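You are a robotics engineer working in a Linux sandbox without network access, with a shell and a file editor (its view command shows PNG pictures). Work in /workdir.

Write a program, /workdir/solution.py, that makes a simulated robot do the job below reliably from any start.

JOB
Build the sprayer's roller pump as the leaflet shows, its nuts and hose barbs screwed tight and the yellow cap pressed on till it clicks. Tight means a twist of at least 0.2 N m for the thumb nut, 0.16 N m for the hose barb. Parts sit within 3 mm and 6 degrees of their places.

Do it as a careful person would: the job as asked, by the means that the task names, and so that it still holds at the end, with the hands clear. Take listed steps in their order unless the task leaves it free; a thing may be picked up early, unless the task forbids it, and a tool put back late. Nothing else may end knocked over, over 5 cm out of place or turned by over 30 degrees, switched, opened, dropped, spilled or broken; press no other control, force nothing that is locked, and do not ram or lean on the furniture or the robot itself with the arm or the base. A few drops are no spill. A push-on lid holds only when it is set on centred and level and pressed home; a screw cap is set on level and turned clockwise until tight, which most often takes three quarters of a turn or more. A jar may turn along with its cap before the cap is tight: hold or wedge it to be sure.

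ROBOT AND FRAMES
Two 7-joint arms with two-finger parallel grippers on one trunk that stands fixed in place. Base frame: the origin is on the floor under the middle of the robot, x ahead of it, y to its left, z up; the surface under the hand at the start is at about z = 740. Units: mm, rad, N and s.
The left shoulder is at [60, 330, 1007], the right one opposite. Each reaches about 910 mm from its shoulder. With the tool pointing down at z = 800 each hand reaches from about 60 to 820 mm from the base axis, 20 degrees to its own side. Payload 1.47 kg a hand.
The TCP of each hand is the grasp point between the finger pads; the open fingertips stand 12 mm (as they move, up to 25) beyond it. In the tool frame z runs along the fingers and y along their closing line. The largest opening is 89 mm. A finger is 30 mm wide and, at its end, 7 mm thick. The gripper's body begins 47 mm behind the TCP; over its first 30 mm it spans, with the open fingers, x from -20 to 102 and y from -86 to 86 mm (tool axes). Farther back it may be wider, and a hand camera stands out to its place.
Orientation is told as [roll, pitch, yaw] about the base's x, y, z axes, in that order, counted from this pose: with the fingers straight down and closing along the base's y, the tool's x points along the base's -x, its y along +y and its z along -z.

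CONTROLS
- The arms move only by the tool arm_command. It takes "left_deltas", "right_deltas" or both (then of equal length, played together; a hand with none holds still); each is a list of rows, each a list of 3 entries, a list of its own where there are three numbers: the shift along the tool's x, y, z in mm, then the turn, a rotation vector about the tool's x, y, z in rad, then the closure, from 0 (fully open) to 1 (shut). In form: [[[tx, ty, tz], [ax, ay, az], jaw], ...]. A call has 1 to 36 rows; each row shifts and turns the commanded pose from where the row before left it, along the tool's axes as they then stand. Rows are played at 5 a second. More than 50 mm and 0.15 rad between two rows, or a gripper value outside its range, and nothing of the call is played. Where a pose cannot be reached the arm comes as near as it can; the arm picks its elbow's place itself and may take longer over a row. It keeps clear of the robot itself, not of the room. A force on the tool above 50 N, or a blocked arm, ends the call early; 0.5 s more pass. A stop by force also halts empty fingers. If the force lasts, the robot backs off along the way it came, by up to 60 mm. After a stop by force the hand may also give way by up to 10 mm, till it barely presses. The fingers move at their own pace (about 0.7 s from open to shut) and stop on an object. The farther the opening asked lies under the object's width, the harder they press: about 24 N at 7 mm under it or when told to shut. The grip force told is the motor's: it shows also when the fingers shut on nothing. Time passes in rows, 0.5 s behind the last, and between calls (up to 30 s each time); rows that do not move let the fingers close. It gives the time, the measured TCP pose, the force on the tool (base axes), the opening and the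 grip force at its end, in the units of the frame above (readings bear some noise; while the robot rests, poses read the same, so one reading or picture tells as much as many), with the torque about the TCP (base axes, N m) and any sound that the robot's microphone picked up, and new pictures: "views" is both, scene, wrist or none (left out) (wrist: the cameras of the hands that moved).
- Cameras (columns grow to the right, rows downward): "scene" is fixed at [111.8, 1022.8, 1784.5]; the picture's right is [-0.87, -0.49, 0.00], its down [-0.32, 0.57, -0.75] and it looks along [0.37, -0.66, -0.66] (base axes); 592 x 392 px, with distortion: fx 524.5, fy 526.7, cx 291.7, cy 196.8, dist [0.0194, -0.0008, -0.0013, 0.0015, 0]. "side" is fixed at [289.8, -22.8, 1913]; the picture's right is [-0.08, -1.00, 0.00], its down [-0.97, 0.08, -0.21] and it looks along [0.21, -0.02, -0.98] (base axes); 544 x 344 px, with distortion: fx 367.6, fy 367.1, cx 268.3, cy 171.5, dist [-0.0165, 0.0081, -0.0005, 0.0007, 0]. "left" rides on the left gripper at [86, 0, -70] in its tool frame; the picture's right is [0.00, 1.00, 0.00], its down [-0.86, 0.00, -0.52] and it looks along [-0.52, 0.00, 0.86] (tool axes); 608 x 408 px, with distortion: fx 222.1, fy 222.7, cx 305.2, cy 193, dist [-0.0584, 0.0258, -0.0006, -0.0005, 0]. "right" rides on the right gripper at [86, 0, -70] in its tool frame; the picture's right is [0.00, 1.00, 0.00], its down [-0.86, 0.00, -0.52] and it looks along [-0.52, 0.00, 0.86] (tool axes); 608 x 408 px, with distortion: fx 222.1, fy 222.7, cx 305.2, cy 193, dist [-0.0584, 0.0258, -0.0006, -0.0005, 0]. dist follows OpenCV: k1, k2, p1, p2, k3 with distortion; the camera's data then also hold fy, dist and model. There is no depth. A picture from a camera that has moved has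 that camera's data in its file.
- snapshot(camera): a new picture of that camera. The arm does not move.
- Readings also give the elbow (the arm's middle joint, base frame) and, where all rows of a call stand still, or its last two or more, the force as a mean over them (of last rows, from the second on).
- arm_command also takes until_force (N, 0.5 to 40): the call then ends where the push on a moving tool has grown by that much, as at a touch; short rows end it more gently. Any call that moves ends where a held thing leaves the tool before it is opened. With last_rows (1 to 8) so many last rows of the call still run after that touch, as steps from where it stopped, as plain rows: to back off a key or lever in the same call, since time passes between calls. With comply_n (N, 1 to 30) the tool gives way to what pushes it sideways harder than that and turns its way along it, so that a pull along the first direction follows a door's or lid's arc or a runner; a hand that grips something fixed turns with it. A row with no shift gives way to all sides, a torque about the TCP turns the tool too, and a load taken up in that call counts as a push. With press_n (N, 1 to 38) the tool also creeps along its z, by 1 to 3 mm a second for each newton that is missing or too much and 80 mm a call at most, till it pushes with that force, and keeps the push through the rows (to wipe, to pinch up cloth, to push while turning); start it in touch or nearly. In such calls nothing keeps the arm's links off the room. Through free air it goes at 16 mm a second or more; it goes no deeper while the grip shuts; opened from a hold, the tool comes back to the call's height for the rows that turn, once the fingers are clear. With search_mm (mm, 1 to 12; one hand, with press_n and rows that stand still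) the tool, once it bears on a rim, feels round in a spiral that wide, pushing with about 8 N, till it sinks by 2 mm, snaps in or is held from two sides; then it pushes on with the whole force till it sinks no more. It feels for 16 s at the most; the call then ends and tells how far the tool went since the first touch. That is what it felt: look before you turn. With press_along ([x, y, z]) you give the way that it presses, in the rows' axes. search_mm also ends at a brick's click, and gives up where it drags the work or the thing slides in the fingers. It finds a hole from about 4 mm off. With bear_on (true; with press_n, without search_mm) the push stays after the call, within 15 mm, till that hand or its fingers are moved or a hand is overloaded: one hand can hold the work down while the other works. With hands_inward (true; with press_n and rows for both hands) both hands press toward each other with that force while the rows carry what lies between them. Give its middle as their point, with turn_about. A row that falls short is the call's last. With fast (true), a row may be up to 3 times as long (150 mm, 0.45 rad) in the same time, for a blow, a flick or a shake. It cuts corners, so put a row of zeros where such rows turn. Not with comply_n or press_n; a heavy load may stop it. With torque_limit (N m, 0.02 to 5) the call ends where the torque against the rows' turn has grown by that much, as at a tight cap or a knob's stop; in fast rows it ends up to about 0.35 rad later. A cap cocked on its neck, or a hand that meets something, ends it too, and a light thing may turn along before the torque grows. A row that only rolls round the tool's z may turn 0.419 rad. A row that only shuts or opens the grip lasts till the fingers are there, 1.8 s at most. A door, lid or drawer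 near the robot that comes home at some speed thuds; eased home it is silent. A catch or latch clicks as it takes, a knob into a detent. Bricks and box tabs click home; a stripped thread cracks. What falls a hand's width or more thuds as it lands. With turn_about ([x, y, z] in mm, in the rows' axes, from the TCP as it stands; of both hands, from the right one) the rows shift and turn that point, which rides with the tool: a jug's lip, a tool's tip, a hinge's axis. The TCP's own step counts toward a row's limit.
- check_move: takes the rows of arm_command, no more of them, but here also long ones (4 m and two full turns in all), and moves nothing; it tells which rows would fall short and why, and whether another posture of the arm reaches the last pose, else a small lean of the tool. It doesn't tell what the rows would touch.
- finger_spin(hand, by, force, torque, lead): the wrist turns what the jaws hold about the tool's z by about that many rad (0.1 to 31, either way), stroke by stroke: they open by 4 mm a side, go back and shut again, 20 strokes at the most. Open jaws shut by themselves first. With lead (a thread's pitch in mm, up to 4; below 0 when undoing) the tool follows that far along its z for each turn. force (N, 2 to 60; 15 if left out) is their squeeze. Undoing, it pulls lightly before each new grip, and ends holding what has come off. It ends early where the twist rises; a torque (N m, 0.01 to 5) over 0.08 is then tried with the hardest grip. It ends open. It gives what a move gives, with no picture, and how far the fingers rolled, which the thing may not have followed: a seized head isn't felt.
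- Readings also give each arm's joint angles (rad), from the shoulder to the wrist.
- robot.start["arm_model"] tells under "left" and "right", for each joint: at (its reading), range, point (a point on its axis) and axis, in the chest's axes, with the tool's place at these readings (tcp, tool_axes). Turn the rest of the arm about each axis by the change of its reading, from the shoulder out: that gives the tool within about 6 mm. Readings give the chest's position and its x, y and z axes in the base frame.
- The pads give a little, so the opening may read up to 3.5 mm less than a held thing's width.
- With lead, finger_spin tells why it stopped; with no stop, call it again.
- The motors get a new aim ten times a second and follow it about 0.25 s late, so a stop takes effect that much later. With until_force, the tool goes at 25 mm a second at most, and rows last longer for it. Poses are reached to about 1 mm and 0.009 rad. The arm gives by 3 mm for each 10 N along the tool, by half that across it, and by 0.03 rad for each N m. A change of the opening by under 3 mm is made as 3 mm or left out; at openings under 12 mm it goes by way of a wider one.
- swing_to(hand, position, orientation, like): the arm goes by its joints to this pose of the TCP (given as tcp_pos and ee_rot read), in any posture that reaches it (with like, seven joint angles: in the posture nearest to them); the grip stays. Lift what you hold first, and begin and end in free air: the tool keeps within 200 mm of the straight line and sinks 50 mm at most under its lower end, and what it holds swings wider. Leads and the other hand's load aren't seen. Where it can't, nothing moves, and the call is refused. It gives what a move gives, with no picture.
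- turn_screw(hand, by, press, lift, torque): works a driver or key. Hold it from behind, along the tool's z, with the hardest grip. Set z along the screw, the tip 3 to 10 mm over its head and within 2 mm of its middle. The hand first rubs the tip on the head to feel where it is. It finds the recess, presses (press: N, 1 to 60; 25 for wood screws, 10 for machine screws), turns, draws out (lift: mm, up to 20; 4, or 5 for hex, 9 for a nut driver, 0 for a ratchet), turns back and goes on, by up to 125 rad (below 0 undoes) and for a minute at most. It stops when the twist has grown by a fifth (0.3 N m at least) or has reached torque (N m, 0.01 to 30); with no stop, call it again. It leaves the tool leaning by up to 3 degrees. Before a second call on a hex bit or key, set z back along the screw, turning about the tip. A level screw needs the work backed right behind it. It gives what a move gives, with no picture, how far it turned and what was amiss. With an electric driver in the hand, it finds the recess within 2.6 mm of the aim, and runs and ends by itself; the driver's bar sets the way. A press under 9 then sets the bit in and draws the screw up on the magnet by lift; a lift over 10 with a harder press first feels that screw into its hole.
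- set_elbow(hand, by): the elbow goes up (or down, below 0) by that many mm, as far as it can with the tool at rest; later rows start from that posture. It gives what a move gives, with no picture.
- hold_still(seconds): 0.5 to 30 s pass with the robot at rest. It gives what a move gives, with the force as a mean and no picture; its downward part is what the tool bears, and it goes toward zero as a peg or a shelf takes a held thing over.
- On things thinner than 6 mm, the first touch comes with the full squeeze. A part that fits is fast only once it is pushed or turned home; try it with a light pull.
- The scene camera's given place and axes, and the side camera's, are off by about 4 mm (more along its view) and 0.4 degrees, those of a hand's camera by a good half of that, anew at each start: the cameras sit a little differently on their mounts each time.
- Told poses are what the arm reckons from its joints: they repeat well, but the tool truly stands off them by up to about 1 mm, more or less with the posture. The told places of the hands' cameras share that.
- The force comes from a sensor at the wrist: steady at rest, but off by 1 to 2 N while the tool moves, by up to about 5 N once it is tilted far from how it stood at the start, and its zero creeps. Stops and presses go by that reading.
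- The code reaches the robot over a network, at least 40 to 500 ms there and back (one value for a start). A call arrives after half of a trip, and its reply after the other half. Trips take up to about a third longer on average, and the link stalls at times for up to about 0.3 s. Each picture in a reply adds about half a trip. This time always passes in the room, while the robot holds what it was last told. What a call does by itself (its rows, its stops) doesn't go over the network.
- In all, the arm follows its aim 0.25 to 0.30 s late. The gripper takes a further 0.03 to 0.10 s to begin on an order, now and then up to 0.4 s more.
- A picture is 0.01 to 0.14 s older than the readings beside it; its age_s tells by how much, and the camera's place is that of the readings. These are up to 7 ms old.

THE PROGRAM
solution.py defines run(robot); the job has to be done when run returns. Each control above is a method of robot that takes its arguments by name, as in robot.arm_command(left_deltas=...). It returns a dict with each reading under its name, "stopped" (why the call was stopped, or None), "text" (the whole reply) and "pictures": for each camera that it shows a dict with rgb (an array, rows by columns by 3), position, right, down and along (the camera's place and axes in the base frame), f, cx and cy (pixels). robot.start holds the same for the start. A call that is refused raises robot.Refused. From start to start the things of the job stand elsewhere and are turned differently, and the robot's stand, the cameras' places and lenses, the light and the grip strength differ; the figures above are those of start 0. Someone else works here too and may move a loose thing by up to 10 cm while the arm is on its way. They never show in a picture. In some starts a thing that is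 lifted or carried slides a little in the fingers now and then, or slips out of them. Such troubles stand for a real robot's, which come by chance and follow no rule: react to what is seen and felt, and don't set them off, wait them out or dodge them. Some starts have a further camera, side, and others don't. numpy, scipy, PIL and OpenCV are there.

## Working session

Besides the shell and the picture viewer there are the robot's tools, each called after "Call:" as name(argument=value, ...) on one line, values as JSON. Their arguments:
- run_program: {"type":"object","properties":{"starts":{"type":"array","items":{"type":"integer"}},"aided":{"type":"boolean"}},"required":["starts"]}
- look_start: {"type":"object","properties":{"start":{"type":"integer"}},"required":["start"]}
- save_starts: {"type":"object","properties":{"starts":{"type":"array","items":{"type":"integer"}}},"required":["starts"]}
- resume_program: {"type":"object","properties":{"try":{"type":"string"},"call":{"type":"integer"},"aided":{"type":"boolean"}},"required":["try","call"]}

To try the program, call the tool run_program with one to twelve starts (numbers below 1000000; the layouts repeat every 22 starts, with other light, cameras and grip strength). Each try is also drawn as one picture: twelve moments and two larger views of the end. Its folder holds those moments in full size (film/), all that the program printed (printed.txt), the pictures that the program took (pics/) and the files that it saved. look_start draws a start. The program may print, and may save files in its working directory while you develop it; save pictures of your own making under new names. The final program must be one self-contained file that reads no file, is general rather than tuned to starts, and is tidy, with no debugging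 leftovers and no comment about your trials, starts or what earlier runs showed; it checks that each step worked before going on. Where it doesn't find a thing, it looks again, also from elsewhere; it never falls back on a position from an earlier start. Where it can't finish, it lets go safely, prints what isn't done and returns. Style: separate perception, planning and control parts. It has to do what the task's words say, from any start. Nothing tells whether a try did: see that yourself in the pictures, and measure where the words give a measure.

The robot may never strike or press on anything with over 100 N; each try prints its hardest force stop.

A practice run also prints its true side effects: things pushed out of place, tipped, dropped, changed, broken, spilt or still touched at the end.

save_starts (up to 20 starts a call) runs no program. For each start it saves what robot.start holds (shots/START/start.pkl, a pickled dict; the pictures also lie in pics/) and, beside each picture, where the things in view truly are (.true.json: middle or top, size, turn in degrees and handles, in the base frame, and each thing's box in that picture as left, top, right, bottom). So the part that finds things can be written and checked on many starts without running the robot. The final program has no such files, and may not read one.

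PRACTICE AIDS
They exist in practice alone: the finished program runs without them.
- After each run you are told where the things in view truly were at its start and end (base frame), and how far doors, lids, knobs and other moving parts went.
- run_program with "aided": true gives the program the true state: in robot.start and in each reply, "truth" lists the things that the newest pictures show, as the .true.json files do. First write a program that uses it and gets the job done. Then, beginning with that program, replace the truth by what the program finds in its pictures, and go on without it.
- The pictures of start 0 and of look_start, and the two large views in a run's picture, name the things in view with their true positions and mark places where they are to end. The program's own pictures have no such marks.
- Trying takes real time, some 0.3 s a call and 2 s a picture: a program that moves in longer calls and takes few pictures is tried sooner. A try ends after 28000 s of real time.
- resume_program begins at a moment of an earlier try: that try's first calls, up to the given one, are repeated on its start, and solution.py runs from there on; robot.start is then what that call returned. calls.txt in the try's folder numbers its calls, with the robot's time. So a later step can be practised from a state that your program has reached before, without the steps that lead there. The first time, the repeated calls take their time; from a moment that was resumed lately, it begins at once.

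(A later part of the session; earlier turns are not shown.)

Call:
run_program(starts=[388,389,390,391,392,393,394,395,396,397,398,399], aided=false)

```text
start 388: the program ran to its end; ended at 1621 s after 885 calls; force stops 0; side effects: none; picture: runs/062_start388/film.png
truly, at the start (base frame, mm): slotted rotor middle [673.0, 306.0, 795.0], turned 170.0 degrees; pump roller middle [388.0, 67.0, 762.0], turned 9.0 degrees; pump roller middle [569.0, -322.0, 762.0], turned 39.0 degrees; pump roller middle [656.0, -93.0, 762.0], turned 19.0 degrees; pump roller middle [754.0, -125.0, 762.0], turned 69.0 degrees; pump roller middle [706.0, -195.0, 762.0], turned 68.0 degrees; pump roller middle [404.0, 140.0, 762.0], turned 134.0 degrees; pump roller middle [478.0, -102.0, 762.0], turned -87.0 degrees; pump roller middle [585.0, -226.0, 766.0], turned -90.0 degrees; end plate middle [514.0, 474.0, 752.0], turned -110.0 degrees; shaft seal middle [466.0, 233.0, 744.0], turned -42.0 degrees; pump bearing middle [659.0, 484.0, 745.0], turned -122.0 degrees; thumb nut middle [688.0, -316.0, 751.0], turned 84.0 degrees; thumb nut middle [632.0, -351.0, 751.0], turned -77.0 degrees; thumb nut middle [446.0, 28.0, 751.0], turned -118.0 degrees; thumb nut middle [786.0, -237.0, 751.0], turned -80.0 degrees
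truly, at the end (base frame, mm): slotted rotor middle [600.0, 99.0, 808.0], turned 135.0 degrees; pump roller middle [624.0, 123.0, 792.0], turned 88.0 degrees; pump roller middle [576.0, 124.0, 792.0], turned -8.0 degrees; pump roller middle [577.0, 77.0, 792.0], turned 36.0 degrees; pump roller middle [624.0, 76.0, 792.0], turned 38.0 degrees; pump roller middle [600.0, 67.0, 792.0], turned 122.0 degrees; pump roller middle [633.0, 100.0, 792.0], turned 140.0 degrees; pump roller middle [600.0, 134.0, 792.0], turned -100.0 degrees; pump roller middle [568.0, 100.0, 792.0], turned -70.0 degrees; end plate middle [600.0, 100.0, 827.0], turned -180.0 degrees; shaft seal middle [600.0, 100.0, 827.0], turned -46.0 degrees; pump bearing middle [600.0, 100.0, 836.0], turned -163.0 degrees; thumb nut middle [559.0, 59.0, 834.0], turned 122.0 degrees; thumb nut middle [559.0, 141.0, 834.0], turned -38.0 degrees; thumb nut middle [641.0, 141.0, 834.0], turned -93.0 degrees; thumb nut middle [641.0, 59.0, 834.0], turned -55.0 degrees
Setback: the fingers missed the cap.
The pump is built.

start 389: the program ran to its end; ended at 2089 s after 1178 calls; force stops 0; side effects: none; picture: runs/062_start389/film.png
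truly, at the start (base frame, mm): slotted rotor middle [539.0, -97.0, 803.0], turned 69.0 degrees; pump roller middle [483.0, 4.0, 762.0], turned 63.0 degrees; pump roller middle [406.0, 31.0, 762.0], turned 53.0 degrees; pump roller middle [754.0, -350.0, 762.0], turned 171.0 degrees; pump roller middle [431.0, -308.0, 762.0], turned 82.0 degrees; pump roller middle [473.0, -415.0, 762.0], turned -31.0 degrees; pump roller middle [740.0, -53.0, 762.0], turned 143.0 degrees; pump roller middle [748.0, -160.0, 762.0], turned -128.0 degrees; pump roller middle [752.0, -269.0, 762.0], turned 53.0 degrees; end plate middle [570.0, 463.0, 752.0], turned -106.0 degrees; shaft seal middle [719.0, 88.0, 744.0], turned -155.0 degrees; pump bearing middle [671.0, 307.0, 745.0], turned 178.0 degrees; thumb nut middle [432.0, -15.0, 751.0], turned -108.0 degrees; thumb nut middle [827.0, -285.0, 751.0], turned -43.0 degrees; thumb nut middle [625.0, -412.0, 751.0], turned -118.0 degrees; thumb nut middle [528.0, -443.0, 751.0], turned 162.0 degrees
truly, at the end (base frame, mm): slotted rotor middle [600.0, 0.0, 808.0], turned 88.0 degrees; pump roller middle [601.0, 32.0, 792.0], turned 35.0 degrees; pump roller middle [576.0, -24.0, 792.0], turned -167.0 degrees; pump roller middle [578.0, 24.0, 792.0], turned 47.0 degrees; pump roller middle [567.0, 1.0, 792.0], turned 22.0 degrees; pump roller middle [623.0, -24.0, 792.0], turned 59.0 degrees; pump roller middle [633.0, -1.0, 792.0], turned -149.0 degrees; pump roller middle [599.0, -34.0, 792.0], turned 119.0 degrees; end plate middle [600.0, -1.0, 827.0], turned -90.0 degrees; shaft seal middle [600.0, 0.0, 827.0], turned 174.0 degrees; pump bearing middle [600.0, -1.0, 836.0], turned 146.0 degrees; thumb nut middle [641.0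, 41.0, 834.0], turned -96.0 degrees; thumb nut middle [559.0, -41.0, 834.0], turned 10.0 degrees; thumb nut middle [641.0, -41.0, 834.0], turned -172.0 degrees; thumb nut middle [559.0, 41.0, 834.0], turned 179.0 degrees; hose barb middle [600.0, -100.0, 811.0], turned 39.0 degrees
Setback: the right arm did not get there: stopped (right hand): the held thing left the tool; the commanded pose is now the measured one.
Setback: the fingers missed the end plate.
Setback: the right arm did not get there: stopped in row 4 (right hand): the held thing left the tool; the commanded pose is now the measured one.
Setback: the right arm did not get there: stopped in row 3 (right hand): the held thing left the tool; the commanded pose is now the measured one.
Setback: the right arm did not get there: stopped in row 4 (right hand): the held thing left the tool; the commanded pose is now the measured one.
The pump is built.

start 390: the program ran to its end; ended at 1574 s after 855 calls; force stops 0; side effects: none; picture: runs/062_start390/film.png
truly, at the start (base frame, mm): slotted rotor middle [716.0, 203.0, 795.0], turned -86.0 degrees; pump roller middle [684.0, -80.0, 762.0], turned 86.0 degrees; pump roller middle [605.0, -323.0, 762.0], turned 33.0 degrees; pump roller middle [355.0, -200.0, 762.0], turned -75.0 degrees; pump roller middle [724.0, -17.0, 762.0], turned -67.0 degrees; pump roller middle [644.0, -68.0, 762.0], turned 88.0 degrees; pump roller middle [711.0, 34.0, 762.0], turned 160.0 degrees; pump roller middle [461.0, -25.0, 762.0], turned -80.0 degrees; pump roller middle [732.0, -176.0, 762.0], turned -133.0 degrees; end plate middle [625.0, 559.0, 752.0], turned 133.0 degrees; shaft seal middle [725.0, 176.0, 744.0], turned 69.0 degrees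; pump bearing middle [658.0, 373.0, 745.0], turned -160.0 degrees; thumb nut middle [417.0, 160.0, 751.0], turned -26.0 degrees; thumb nut middle [487.0, 185.0, 751.0], turned 109.0 degrees; thumb nut middle [397.0, -281.0, 751.0], turned -21.0 degrees; thumb nut middle [467.0, -70.0, 751.0], turned 116.0 degrees
truly, at the end (base frame, mm): slotted rotor middle [600.0, 100.0, 808.0], turned -90.0 degrees; pump roller middle [577.0, 76.0, 792.0], turned 103.0 degrees; pump roller middle [568.0, 100.0, 792.0], turned 64.0 degrees; pump roller middle [623.0, 123.0, 792.0], turned 17.0 degrees; pump roller middle [624.0, 76.0, 792.0], turned -132.0 degrees; pump roller middle [601.0, 135.0, 792.0], turned 41.0 degrees; pump roller middle [577.0, 124.0, 792.0], turned -174.0 degrees; pump roller middle [634.0, 100.0, 792.0], turned -29.0 degrees; pump roller middle [601.0, 67.0, 792.0], turned -61.0 degrees; end plate middle [601.0, 100.0, 827.0], turned 90.0 degrees; pump bearing middle [601.0, 100.0, 836.0], turned 167.0 degrees; thumb nut middle [641.0, 141.0, 834.0], turned -16.0 degrees; thumb nut middle [559.0, 141.0, 834.0], turned 85.0 degrees; thumb nut middle [641.0, 59.0, 834.0], turned 2.0 degrees; thumb nut middle [559.0, 59.0, 834.0], turned 96.0 degrees; hose barb middle [600.0, 0.0, 811.0], turned -96.0 degrees
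The pump is built.

start 391: the program ran to its end; ended at 1503 s after 859 calls; force stops 0; side effects: none; picture: runs/062_start391/film.png
truly, at the start (base frame, mm): slotted rotor middle [695.0, 317.0, 795.0], turned -76.0 degrees; pump roller middle [446.0, 134.0, 762.0], turned 107.0 degrees; pump roller middle [462.0, -31.0, 762.0], turned -174.0 degrees; pump roller middle [774.0, -34.0, 762.0], turned -93.0 degrees; pump roller middle [356.0, -136.0, 762.0], turned 97.0 degrees; pump roller middle [410.0, -205.0, 762.0], turned 82.0 degrees; pump roller middle [786.0, -154.0, 762.0], turned -22.0 degrees; pump roller middle [712.0, -13.0, 762.0], turned -99.0 degrees; pump roller middle [757.0, -211.0, 762.0], turned 47.0 degrees; end plate middle [612.0, 602.0, 752.0], turned 102.0 degrees; shaft seal middle [503.0, 462.0, 744.0], turned -52.0 degrees; pump bearing middle [451.0, 213.0, 745.0], turned -127.0 degrees; thumb nut middle [412.0, 45.0, 751.0], turned 35.0 degrees; thumb nut middle [661.0, -290.0, 751.0], turned 160.0 degrees; thumb nut middle [738.0, 67.0, 751.0], turned 157.0 degrees; thumb nut middle [647.0, -51.0, 751.0], turned -179.0 degrees
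truly, at the end (base frame, mm): slotted rotor middle [600.0, 100.0, 808.0], turned -90.0 degrees; pump roller middle [623.0, 123.0, 792.0], turned -94.0 degrees; pump roller middle [624.0, 76.0, 792.0], turned -166.0 degrees; pump roller middle [600.0, 133.0, 792.0], turned 60.0 degrees; pump roller middle [577.0, 123.0, 792.0], turned 118.0 degrees; pump roller middle [577.0, 76.0, 792.0], turned 16.0 degrees; pump roller middle [600.0, 66.0, 792.0], turned -129.0 degrees; pump roller middle [568.0, 100.0, 792.0], turned 62.0 degrees; end plate middle [600.0, 100.0, 827.0], turned 91.0 degrees; shaft seal middle [600.0, 100.0, 827.0], turned -100.0 degrees; pump bearing middle [600.0, 100.0, 836.0], turned -151.0 degrees; thumb nut middle [641.0, 141.0, 834.0], turned 60.0 degrees; thumb nut middle [559.0, 59.0, 834.0], turned -172.0 degrees; thumb nut middle [641.0, 59.0, 834.0], turned 151.0 degrees; thumb nut middle [559.0, 141.0, 834.0], turned -125.0 degrees; hose barb middle [600.0, 200.0, 811.0], turned -34.0 degrees
The pump is built.

start 392: the program ran to its end; ended at 1747 s after 839 calls; force stops 0; side effects: none; picture: runs/062_start392/film.png
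truly, at the start (base frame, mm): slotted rotor middle [662.0, 297.0, 795.0], turned 116.0 degrees; pump roller middle [718.0, -18.0, 762.0], turned 6.0 degrees; pump roller middle [446.0, 12.0, 762.0], turned -148.0 degrees; pump roller middle [489.0, -32.0, 762.0], turned 91.0 degrees; pump roller middle [412.0, -136.0, 762.0], turned 147.0 degrees; pump roller middle [466.0, -106.0, 762.0], turned -129.0 degrees; pump roller middle [759.0, -199.0, 762.0], turned 107.0 degrees; pump roller middle [669.0, -452.0, 762.0], turned 118.0 degrees; pump roller middle [459.0, -194.0, 762.0], turned 45.0 degrees; end plate middle [409.0, 454.0, 752.0], turned -79.0 degrees; shaft seal middle [482.0, 75.0, 744.0], turned 82.0 degrees; pump bearing middle [423.0, 189.0, 745.0], turned 14.0 degrees; thumb nut middle [732.0, 124.0, 751.0], turned -137.0 degrees; thumb nut middle [743.0, -98.0, 751.0], turned -163.0 degrees; thumb nut middle [415.0, -51.0, 751.0], turned 93.0 degrees; thumb nut middle [377.0, -217.0, 751.0], turned -139.0 degrees
truly, at the end (base frame, mm): slotted rotor middle [600.0, 0.0, 808.0], turned 90.0 degrees; pump roller middle [624.0, -24.0, 792.0], turned 3.0 degrees; pump roller middle [632.0, 0.0, 792.0], turned -144.0 degrees; pump roller middle [623.0, 23.0, 792.0], turned 130.0 degrees; pump roller middle [600.0, 33.0, 792.0], turned 127.0 degrees; pump roller middle [577.0, 23.0, 792.0], turned -108.0 degrees; pump roller middle [600.0, -35.0, 792.0], turned -1.0 degrees; pump roller middle [577.0, -23.0, 792.0], turned 165.0 degrees; pump roller middle [567.0, 0.0, 792.0], turned 70.0 degrees; end plate middle [600.0, 0.0, 827.0], turned -90.0 degrees; shaft seal middle [600.0, 0.0, 827.0], turned 98.0 degrees; pump bearing middle [600.0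, 0.0, 836.0], turned -15.0 degrees; thumb nut middle [559.0, -41.0, 834.0], turned -127.0 degrees; thumb nut middle [641.0, -41.0, 834.0], turned -169.0 degrees; thumb nut middle [641.0, 41.0, 834.0], turned 103.0 degrees; thumb nut middle [559.0, 41.0, 834.0], turned -113.0 degrees
The pump is built.

start 393: the program ran to its end; ended at 2060 s after 1113 calls; force stops 0; side effects: none; picture: runs/062_start393/film.png
truly, at the start (base frame, mm): slotted rotor middle [508.0, 212.0, 795.0], turned 138.0 degrees; pump roller middle [521.0, 81.0, 762.0], turned -55.0 degrees; pump roller middle [509.0, -73.0, 762.0], turned 166.0 degrees; pump roller middle [790.0, 8.0, 762.0], turned -89.0 degrees; pump roller middle [535.0, -307.0, 762.0], turned -100.0 degrees; pump roller middle [520.0, -163.0, 762.0], turned 179.0 degrees; pump roller middle [728.0, -168.0, 762.0], turned 168.0 degrees; pump roller middle [510.0, -21.0, 762.0], turned -150.0 degrees; pump roller middle [703.0, -387.0, 762.0], turned -171.0 degrees; end plate middle [573.0, 458.0, 752.0], turned -148.0 degrees; shaft seal middle [845.0, 390.0, 744.0], turned 62.0 degrees; pump bearing middle [716.0, 342.0, 745.0], turned -61.0 degrees; thumb nut middle [766.0, -225.0, 751.0], turned 30.0 degrees; thumb nut middle [441.0, -226.0, 751.0], turned 109.0 degrees; thumb nut middle [759.0, -293.0, 751.0], turned -10.0 degrees; thumb nut middle [408.0, -135.0, 751.0], turned 31.0 degrees
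truly, at the end (base frame, mm): slotted rotor middle [651.0, 50.0, 808.0], turned 136.0 degrees; pump roller middle [627.0, 25.0, 792.0], turned 122.0 degrees; pump roller middle [673.0, 73.0, 792.0], turned -55.0 degrees; pump roller middle [627.0, 73.0, 792.0], turned -146.0 degrees; pump roller middle [617.0, 49.0, 792.0], turned -160.0 degrees; pump roller middle [683.0, 50.0, 792.0], turned -130.0 degrees; pump roller middle [652.0, 16.0, 792.0], turned -121.0 degrees; pump roller middle [675.0, 27.0, 792.0], turned 163.0 degrees; end plate middle [651.0, 50.0, 827.0], turned -180.0 degrees; shaft seal middle [651.0, 50.0, 827.0], turned -88.0 degrees; pump bearing middle [651.0, 50.0, 836.0], turned -61.0 degrees; thumb nut middle [691.0, 9.0, 834.0], turned 55.0 degrees; thumb nut middle [609.0, 91.0, 834.0], turned 132.0 degrees; thumb nut middle [609.0, 9.0, 834.0], turned 13.0 degrees; thumb nut middle [691.0, 91.0, 834.0], turned 58.0 degrees; hose barb middle [650.0, -50.0, 811.0], turned -66.0 degrees
Setback: the left arm did not get there: stopped (left hand): the held thing left the tool; the commanded pose is now the measured one.
Setback: the left arm did not get there: stopped in row 5 (left hand): the held thing left the tool; the commanded pose is now the measured one.
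Setback: the left arm did not get there: stopped (left hand): the held thing left the tool; the commanded pose is now the measured one.
Setback: the hose barb is not where it was.
The pump is built.

start 394: the program ran to its end; ended at 1747 s after 890 calls; force stops 0; side effects: none; picture: runs/062_start394/film.png
truly, at the start (base frame, mm): slotted rotor middle [457.0, 214.0, 795.0], turned 82.0 degrees; pump roller middle [782.0, -43.0, 762.0], turned -110.0 degrees; pump roller middle [816.0, -122.0, 762.0], turned -2.0 degrees; pump roller middle [502.0, -220.0, 762.0], turned 94.0 degrees; pump roller middle [445.0, -197.0, 762.0], turned -97.0 degrees; pump roller middle [772.0, -146.0, 762.0], turned -69.0 degrees; pump roller middle [411.0, 76.0, 762.0], turned -10.0 degrees; pump roller middle [496.0, 56.0, 762.0], turned 99.0 degrees; pump roller middle [724.0, -69.0, 762.0], turned 19.0 degrees; end plate middle [423.0, 604.0, 752.0], turned -143.0 degrees; shaft seal middle [840.0, 534.0, 744.0], turned 57.0 degrees; pump bearing middle [677.0, 593.0, 745.0], turned 65.0 degrees; thumb nut middle [691.0, 217.0, 751.0], turned 107.0 degrees; thumb nut middle [642.0, -177.0, 751.0], turned -112.0 degrees; thumb nut middle [745.0, 246.0, 751.0], turned -129.0 degrees; thumb nut middle [651.0, 3.0, 751.0], turned 154.0 degrees
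truly, at the end (base frame, mm): slotted rotor middle [600.0, 200.0, 808.0], turned 90.0 degrees; pump roller middle [623.0, 177.0, 792.0], turned -90.0 degrees; pump roller middle [577.0, 177.0, 792.0], turned 76.0 degrees; pump roller middle [567.0, 199.0, 792.0], turned 126.0 degrees; pump roller middle [577.0, 223.0, 792.0], turned -87.0 degrees; pump roller middle [633.0, 200.0, 792.0], turned 13.0 degrees; pump roller middle [624.0, 223.0, 792.0], turned 45.0 degrees; pump roller middle [601.0, 233.0, 792.0], turned 87.0 degrees; pump roller middle [600.0, 167.0, 792.0], turned 37.0 degrees; end plate middle [601.0, 200.0, 827.0], turned -180.0 degrees; shaft seal middle [601.0, 200.0, 827.0], turned 100.0 degrees; pump bearing middle [601.0, 200.0, 836.0], turned 23.0 degrees; thumb nut middle [641.0, 159.0, 834.0], turned 146.0 degrees; thumb nut middle [559.0, 159.0, 834.0], turned -57.0 degrees; thumb nut middle [559.0, 241.0, 834.0], turned -179.0 degrees; thumb nut middle [641.0, 241.0, 834.0], turned 166.0 degrees
The pump is built.

start 395: the program ran to its end; ended at 1476 s after 869 calls; force stops 0; side effects: none; picture: runs/062_start395/film.png
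truly, at the start (base frame, mm): slotted rotor middle [753.0, 396.0, 795.0], turned -90.0 degrees; pump roller middle [844.0, -348.0, 762.0], turned 25.0 degrees; pump roller middle [675.0, -227.0, 762.0], turned 33.0 degrees; pump roller middle [742.0, -192.0, 762.0], turned -136.0 degrees; pump roller middle [364.0, -192.0, 762.0], turned 3.0 degrees; pump roller middle [468.0, -204.0, 762.0], turned -10.0 degrees; pump roller middle [440.0, -356.0, 762.0], turned 170.0 degrees; pump roller middle [715.0, -127.0, 762.0], turned -57.0 degrees; pump roller middle [770.0, -409.0, 762.0], turned -158.0 degrees; end plate middle [536.0, 424.0, 752.0], turned -51.0 degrees; shaft seal middle [748.0, -72.0, 744.0], turned 21.0 degrees; pump bearing middle [726.0, 121.0, 745.0], turned -170.0 degrees; thumb nut middle [820.0, -232.0, 751.0], turned -54.0 degrees; thumb nut middle [747.0, 22.0, 751.0], turned 6.0 degrees; thumb nut middle [473.0, -48.0, 751.0], turned 167.0 degrees; thumb nut middle [749.0, -265.0, 751.0], turned 159.0 degrees
truly, at the end (base frame, mm): slotted rotor middle [600.0, 0.0, 808.0], turned -135.0 degrees; pump roller middle [600.0, -34.0, 792.0], turned 86.0 degrees; pump roller middle [600.0, 33.0, 792.0], turned 75.0 degrees; pump roller middle [566.0, -1.0, 792.0], turned -96.0 degrees; pump roller middle [625.0, -24.0, 792.0], turned 30.0 degrees; pump roller middle [633.0, 0.0, 792.0], turned 1.0 degrees; pump roller middle [623.0, 23.0, 792.0], turned -161.0 degrees; pump roller middle [576.0, 23.0, 792.0], turned -110.0 degrees; pump roller middle [576.0, -24.0, 792.0], turned -129.0 degrees; end plate middle [600.0, 0.0, 827.0], turned -91.0 degrees; shaft seal middle [600.0, 0.0, 827.0], turned 19.0 degrees; pump bearing middle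 [600.0, 0.0, 836.0], turned 174.0 degrees; thumb nut middle [641.0, -41.0, 834.0], turned -58.0 degrees; thumb nut middle [559.0, -41.0, 834.0], turned -14.0 degrees; thumb nut middle [641.0, 41.0, 834.0], turned -90.0 degrees; thumb nut middle [559.0, 41.0, 834.0], turned 174.0 degrees
The pump is built.

start 396: the program ran to its end; ended at 1637 s after 904 calls; force stops 0; side effects: none; picture: runs/062_start396/film.png
truly, at the start (base frame, mm): slotted rotor middle [764.0, 334.0, 795.0], turned -160.0 degrees; pump roller middle [766.0, -271.0, 762.0], turned 100.0 degrees; pump roller middle [391.0, 24.0, 762.0], turned 70.0 degrees; pump roller middle [747.0, -327.0, 762.0], turned 88.0 degrees; pump roller middle [728.0, -378.0, 762.0], turned 104.0 degrees; pump roller middle [503.0, -284.0, 749.0], turned -82.0 degrees; pump roller middle [750.0, 21.0, 762.0], turned -135.0 degrees; pump roller middle [461.0, -340.0, 762.0], turned 64.0 degrees; pump roller middle [407.0, -143.0, 762.0], turned -173.0 degrees; end plate middle [582.0, 442.0, 752.0], turned -137.0 degrees; shaft seal middle [677.0, 303.0, 744.0], turned -121.0 degrees; pump bearing middle [664.0, 230.0, 745.0], turned -25.0 degrees; thumb nut middle [671.0, -230.0, 751.0], turned -23.0 degrees; thumb nut middle [608.0, -427.0, 751.0], turned 79.0 degrees; thumb nut middle [469.0, -132.0, 751.0], turned 97.0 degrees; thumb nut middle [837.0, -335.0, 751.0], turned -83.0 degrees
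truly, at the end (base frame, mm): slotted rotor middle [600.0, 0.0, 808.0], turned -179.0 degrees; pump roller middle [577.0, -26.0, 792.0], turned 147.0 degrees; pump roller middle [633.0, 0.0, 792.0], turned 88.0 degrees; pump roller middle [567.0, -1.0, 792.0], turned 130.0 degrees; pump roller middle [577.0, 23.0, 792.0], turned 174.0 degrees; pump roller middle [624.0, -23.0, 792.0], turned -26.0 degrees; pump roller middle [601.0, -34.0, 792.0], turned -159.0 degrees; pump roller middle [624.0, 23.0, 792.0], turned -82.0 degrees; end plate middle [601.0, 0.0, 827.0], turned 180.0 degrees; shaft seal middle [600.0, 0.0, 827.0], turned -151.0 degrees; pump bearing middle [601.0, 0.0, 836.0], turned -43.0 degrees; thumb nut middle [559.0, -41.0, 834.0], turned 4.0 degrees; thumb nut middle [559.0, 41.0, 834.0], turned 118.0 degrees; thumb nut middle [641.0, 41.0, 834.0], turned 109.0 degrees; thumb nut middle [641.0, -41.0, 834.0], turned -58.0 degrees; hose barb middle [600.0, 100.0, 811.0], turned 26.0 degrees
The pump is built.

start 397: the program ran to its end; ended at 1405 s after 786 calls; force stops 0; side effects: none; picture: runs/062_start397/film.png
truly, at the start (base frame, mm): slotted rotor middle [726.0, 123.0, 795.0], turned -98.0 degrees; pump roller middle [388.0, 45.0, 762.0], turned 23.0 degrees; pump roller middle [465.0, -301.0, 762.0], turned -54.0 degrees; pump roller middle [442.0, -37.0, 762.0], turned -46.0 degrees; pump roller middle [738.0, -176.0, 762.0], turned 15.0 degrees; pump roller middle [467.0, 5.0, 762.0], turned 58.0 degrees; pump roller middle [675.0, -223.0, 762.0], turned 102.0 degrees; pump roller middle [352.0, -16.0, 762.0], turned -25.0 degrees; pump roller middle [417.0, -151.0, 762.0], turned 38.0 degrees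; end plate middle [613.0, 466.0, 752.0], turned 66.0 degrees; shaft seal middle [474.0, 114.0, 744.0], turned 65.0 degrees; pump bearing middle [721.0, 324.0, 745.0], turned 177.0 degrees; thumb nut middle [748.0, 265.0, 751.0], turned 43.0 degrees; thumb nut middle [422.0, -239.0, 751.0], turned 135.0 degrees; thumb nut middle [754.0, -7.0, 751.0], turned -147.0 degrees; thumb nut middle [684.0, -149.0, 751.0], turned -8.0 degrees
truly, at the end (base frame, mm): slotted rotor middle [600.0, 100.0, 808.0], turned -90.0 degrees; pump roller middle [624.0, 123.0, 792.0], turned 101.0 degrees; pump roller middle [568.0, 100.0, 792.0], turned -33.0 degrees; pump roller middle [634.0, 100.0, 792.0], turned 17.0 degrees; pump roller middle [577.0, 123.0, 792.0], turned 142.0 degrees; pump roller middle [624.0, 77.0, 792.0], turned 55.0 degrees; pump roller middle [600.0, 132.0, 792.0], turned -42.0 degrees; pump roller middle [577.0, 76.0, 792.0], turned 132.0 degrees; end plate middle [600.0, 100.0, 827.0], turned 0.0 degrees; pump bearing middle [600.0, 100.0, 836.0], turned 150.0 degrees; thumb nut middle [559.0, 141.0, 834.0], turned -23.0 degrees; thumb nut middle [641.0, 141.0, 834.0], turned 176.0 degrees; thumb nut middle [641.0, 59.0, 834.0], turned -139.0 degrees; thumb nut middle [559.0, 59.0, 834.0], turned 18.0 degrees; hose barb middle [600.0, 0.0, 811.0], turned -66.0 degrees; hose barb middle [600.0, 200.0, 811.0], turned 42.0 degrees
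The pump is built.

start 398: the program ran to its end; ended at 1496 s after 846 calls; force stops 0; side effects: none; picture: runs/062_start398/film.png
truly, at the start (base frame, mm): slotted rotor middle [700.0, 205.0, 795.0], turned -78.0 degrees; pump roller middle [483.0, 38.0, 762.0], turned 95.0 degrees; pump roller middle [426.0, -331.0, 762.0], turned -58.0 degrees; pump roller middle [771.0, -225.0, 762.0], turned -70.0 degrees; pump roller middle [764.0, -175.0, 762.0], turned 13.0 degrees; pump roller middle [817.0, -198.0, 762.0], turned -168.0 degrees; pump roller middle [719.0, -41.0, 762.0], turned 45.0 degrees; pump roller middle [501.0, -30.0, 762.0], turned 50.0 degrees; pump roller middle [672.0, -76.0, 762.0], turned 63.0 degrees; end plate middle [379.0, 414.0, 752.0], turned -157.0 degrees; shaft seal middle [685.0, 323.0, 744.0], turned -137.0 degrees; pump bearing middle [591.0, 449.0, 745.0], turned -114.0 degrees; thumb nut middle [421.0, 116.0, 751.0], turned -128.0 degrees; thumb nut middle [369.0, -94.0, 751.0], turned -160.0 degrees; thumb nut middle [600.0, -331.0, 751.0], turned -8.0 degrees; thumb nut middle [724.0, 83.0, 751.0], turned 140.0 degrees
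truly, at the end (base frame, mm): slotted rotor middle [600.0, 100.0, 808.0], turned -90.0 degrees; pump roller middle [633.0, 99.0, 792.0], turned 94.0 degrees; pump roller middle [576.0, 76.0, 792.0], turned -83.0 degrees; pump roller middle [601.0, 66.0, 792.0], turned 56.0 degrees; pump roller middle [600.0, 133.0, 792.0], turned -155.0 degrees; pump roller middle [623.0, 76.0, 792.0], turned -15.0 degrees; pump roller middle [623.0, 122.0, 792.0], turned 114.0 degrees; pump roller middle [567.0, 100.0, 792.0], turned 63.0 degrees; end plate middle [601.0, 100.0, 827.0], turned -180.0 degrees; shaft seal middle [601.0, 100.0, 827.0], turned -165.0 degrees; pump bearing middle [600.0, 100.0, 836.0], turned -151.0 degrees; thumb nut middle [641.0, 141.0, 834.0], turned -116.0 degrees; thumb nut middle [559.0, 141.0, 834.0], turned -136.0 degrees; thumb nut middle [641.0, 59.0, 834.0], turned 33.0 degrees; thumb nut middle [559.0, 59.0, 834.0], turned 151.0 degrees; hose barb middle [600.0, 200.0, 811.0], turned 83.0 degrees
The pump is built.

start 399: the program ran to its end; ended at 1819 s after 1043 calls; force stops 0; side effects: none; picture: runs/062_start399/film.png
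truly, at the start (base frame, mm): slotted rotor middle [428.0, 292.0, 792.0], turned -167.0 degrees; pump roller middle [657.0, -178.0, 762.0], turned 48.0 degrees; pump roller middle [709.0, -231.0, 762.0], turned -75.0 degrees; pump roller middle [414.0, -67.0, 762.0], turned -100.0 degrees; pump roller middle [633.0, -301.0, 762.0], turned 96.0 degrees; pump roller middle [474.0, -190.0, 762.0], turned 129.0 degrees; pump roller middle [433.0, -300.0, 762.0], turned -5.0 degrees; pump roller middle [883.0, -169.0, 762.0], turned 3.0 degrees; pump roller middle [734.0, 5.0, 762.0], turned 45.0 degrees; end plate middle [654.0, 488.0, 752.0], turned -153.0 degrees; shaft seal middle [675.0, 242.0, 744.0], turned 23.0 degrees; pump bearing middle [531.0, 275.0, 745.0], turned -84.0 degrees; thumb nut middle [652.0, -252.0, 751.0], turned -61.0 degrees; thumb nut middle [383.0, -194.0, 751.0], turned -34.0 degrees; thumb nut middle [744.0, -292.0, 751.0], turned 25.0 degrees; thumb nut middle [737.0, -171.0, 751.0], turned -177.0 degrees
truly, at the end (base frame, mm): slotted rotor middle [600.0, 50.0, 808.0], turned 95.0 degrees; pump roller middle [575.0, 71.0, 792.0], turned 2.0 degrees; pump roller middle [567.0, 48.0, 792.0], turned -58.0 degrees; pump roller middle [625.0, 29.0, 792.0], turned 12.0 degrees; pump roller middle [597.0, 83.0, 792.0], turned 173.0 degrees; pump roller middle [622.0, 75.0, 792.0], turned 153.0 degrees; pump roller middle [633.0, 53.0, 792.0], turned 22.0 degrees; pump roller middle [603.0, 16.0, 792.0], turned 108.0 degrees; pump roller middle [578.0, 24.0, 792.0], turned 39.0 degrees; end plate middle [600.0, 51.0, 827.0], turned 90.0 degrees; shaft seal middle [600.0, 50.0, 827.0], turned -24.0 degrees; pump bearing middle [599.0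, 50.0, 836.0], turned -141.0 degrees; thumb nut middle [559.0, 91.0, 834.0], turned -34.0 degrees; thumb nut middle [641.0, 91.0, 834.0], turned -7.0 degrees; thumb nut middle [559.0, 9.0, 834.0], turned 51.0 degrees; thumb nut middle [641.0, 9.0, 834.0], turned -154.0 degrees
Setback: the left arm did not get there: stopped in row 5 (left hand): the held thing left the tool; the commanded pose is now the measured one.
Setback: the left arm did not get there: stopped (left hand): the held thing left the tool; the commanded pose is now the measured one.
Setback: the seal does not go in.
The pump is built.
```

```bash
cd /workdir; cat /tmp/ends.py; python /tmp/ends.py 062; cmp solution.py /tmp/final_D.py && echo same
```

```text
import sys,glob,cv2,numpy as np,json
tiles=[]
for d in sorted(glob.glob(f'/workdir/runs/{sys.argv[1]}_start*')):
    last=sorted(glob.glob(d+'/film/*.png'))[-1]; im=cv2.imread(last)
    hsv=cv2.cvtColor(im,cv2.COLOR_BGR2HSV)
    pics=sorted(glob.glob(d+'/pics/*t.png'),key=lambda f:int(f.split('/')[-1].split('_')[0]))
    h=cv2.imread(pics[-1])[60:340,130:480]
    s=im.shape[1]/592
    c=cv2.resize(im[int(120*s):int(290*s),int(210*s):int(380*s)],(280,280),interpolation=cv2.INTER_CUBIC)
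    t=np.hstack([c,h]); cv2.putText(t,d.split('start')[-1],(5,22),0,0.8,(0,255,255),2); tiles.append(t)
for k in range(0,len(tiles),6):
    T=tiles[k:k+6]
    if len(T)%2: T.append(np.zeros_like(T[0]))
    cv2.imwrite(f'/tmp/ends{k//6}.png',np.vstack([np.hstack(T[i:i+2]) for i in range(0,len(T),2)]))
print(im.shape)
(400, 640, 3)
same
```

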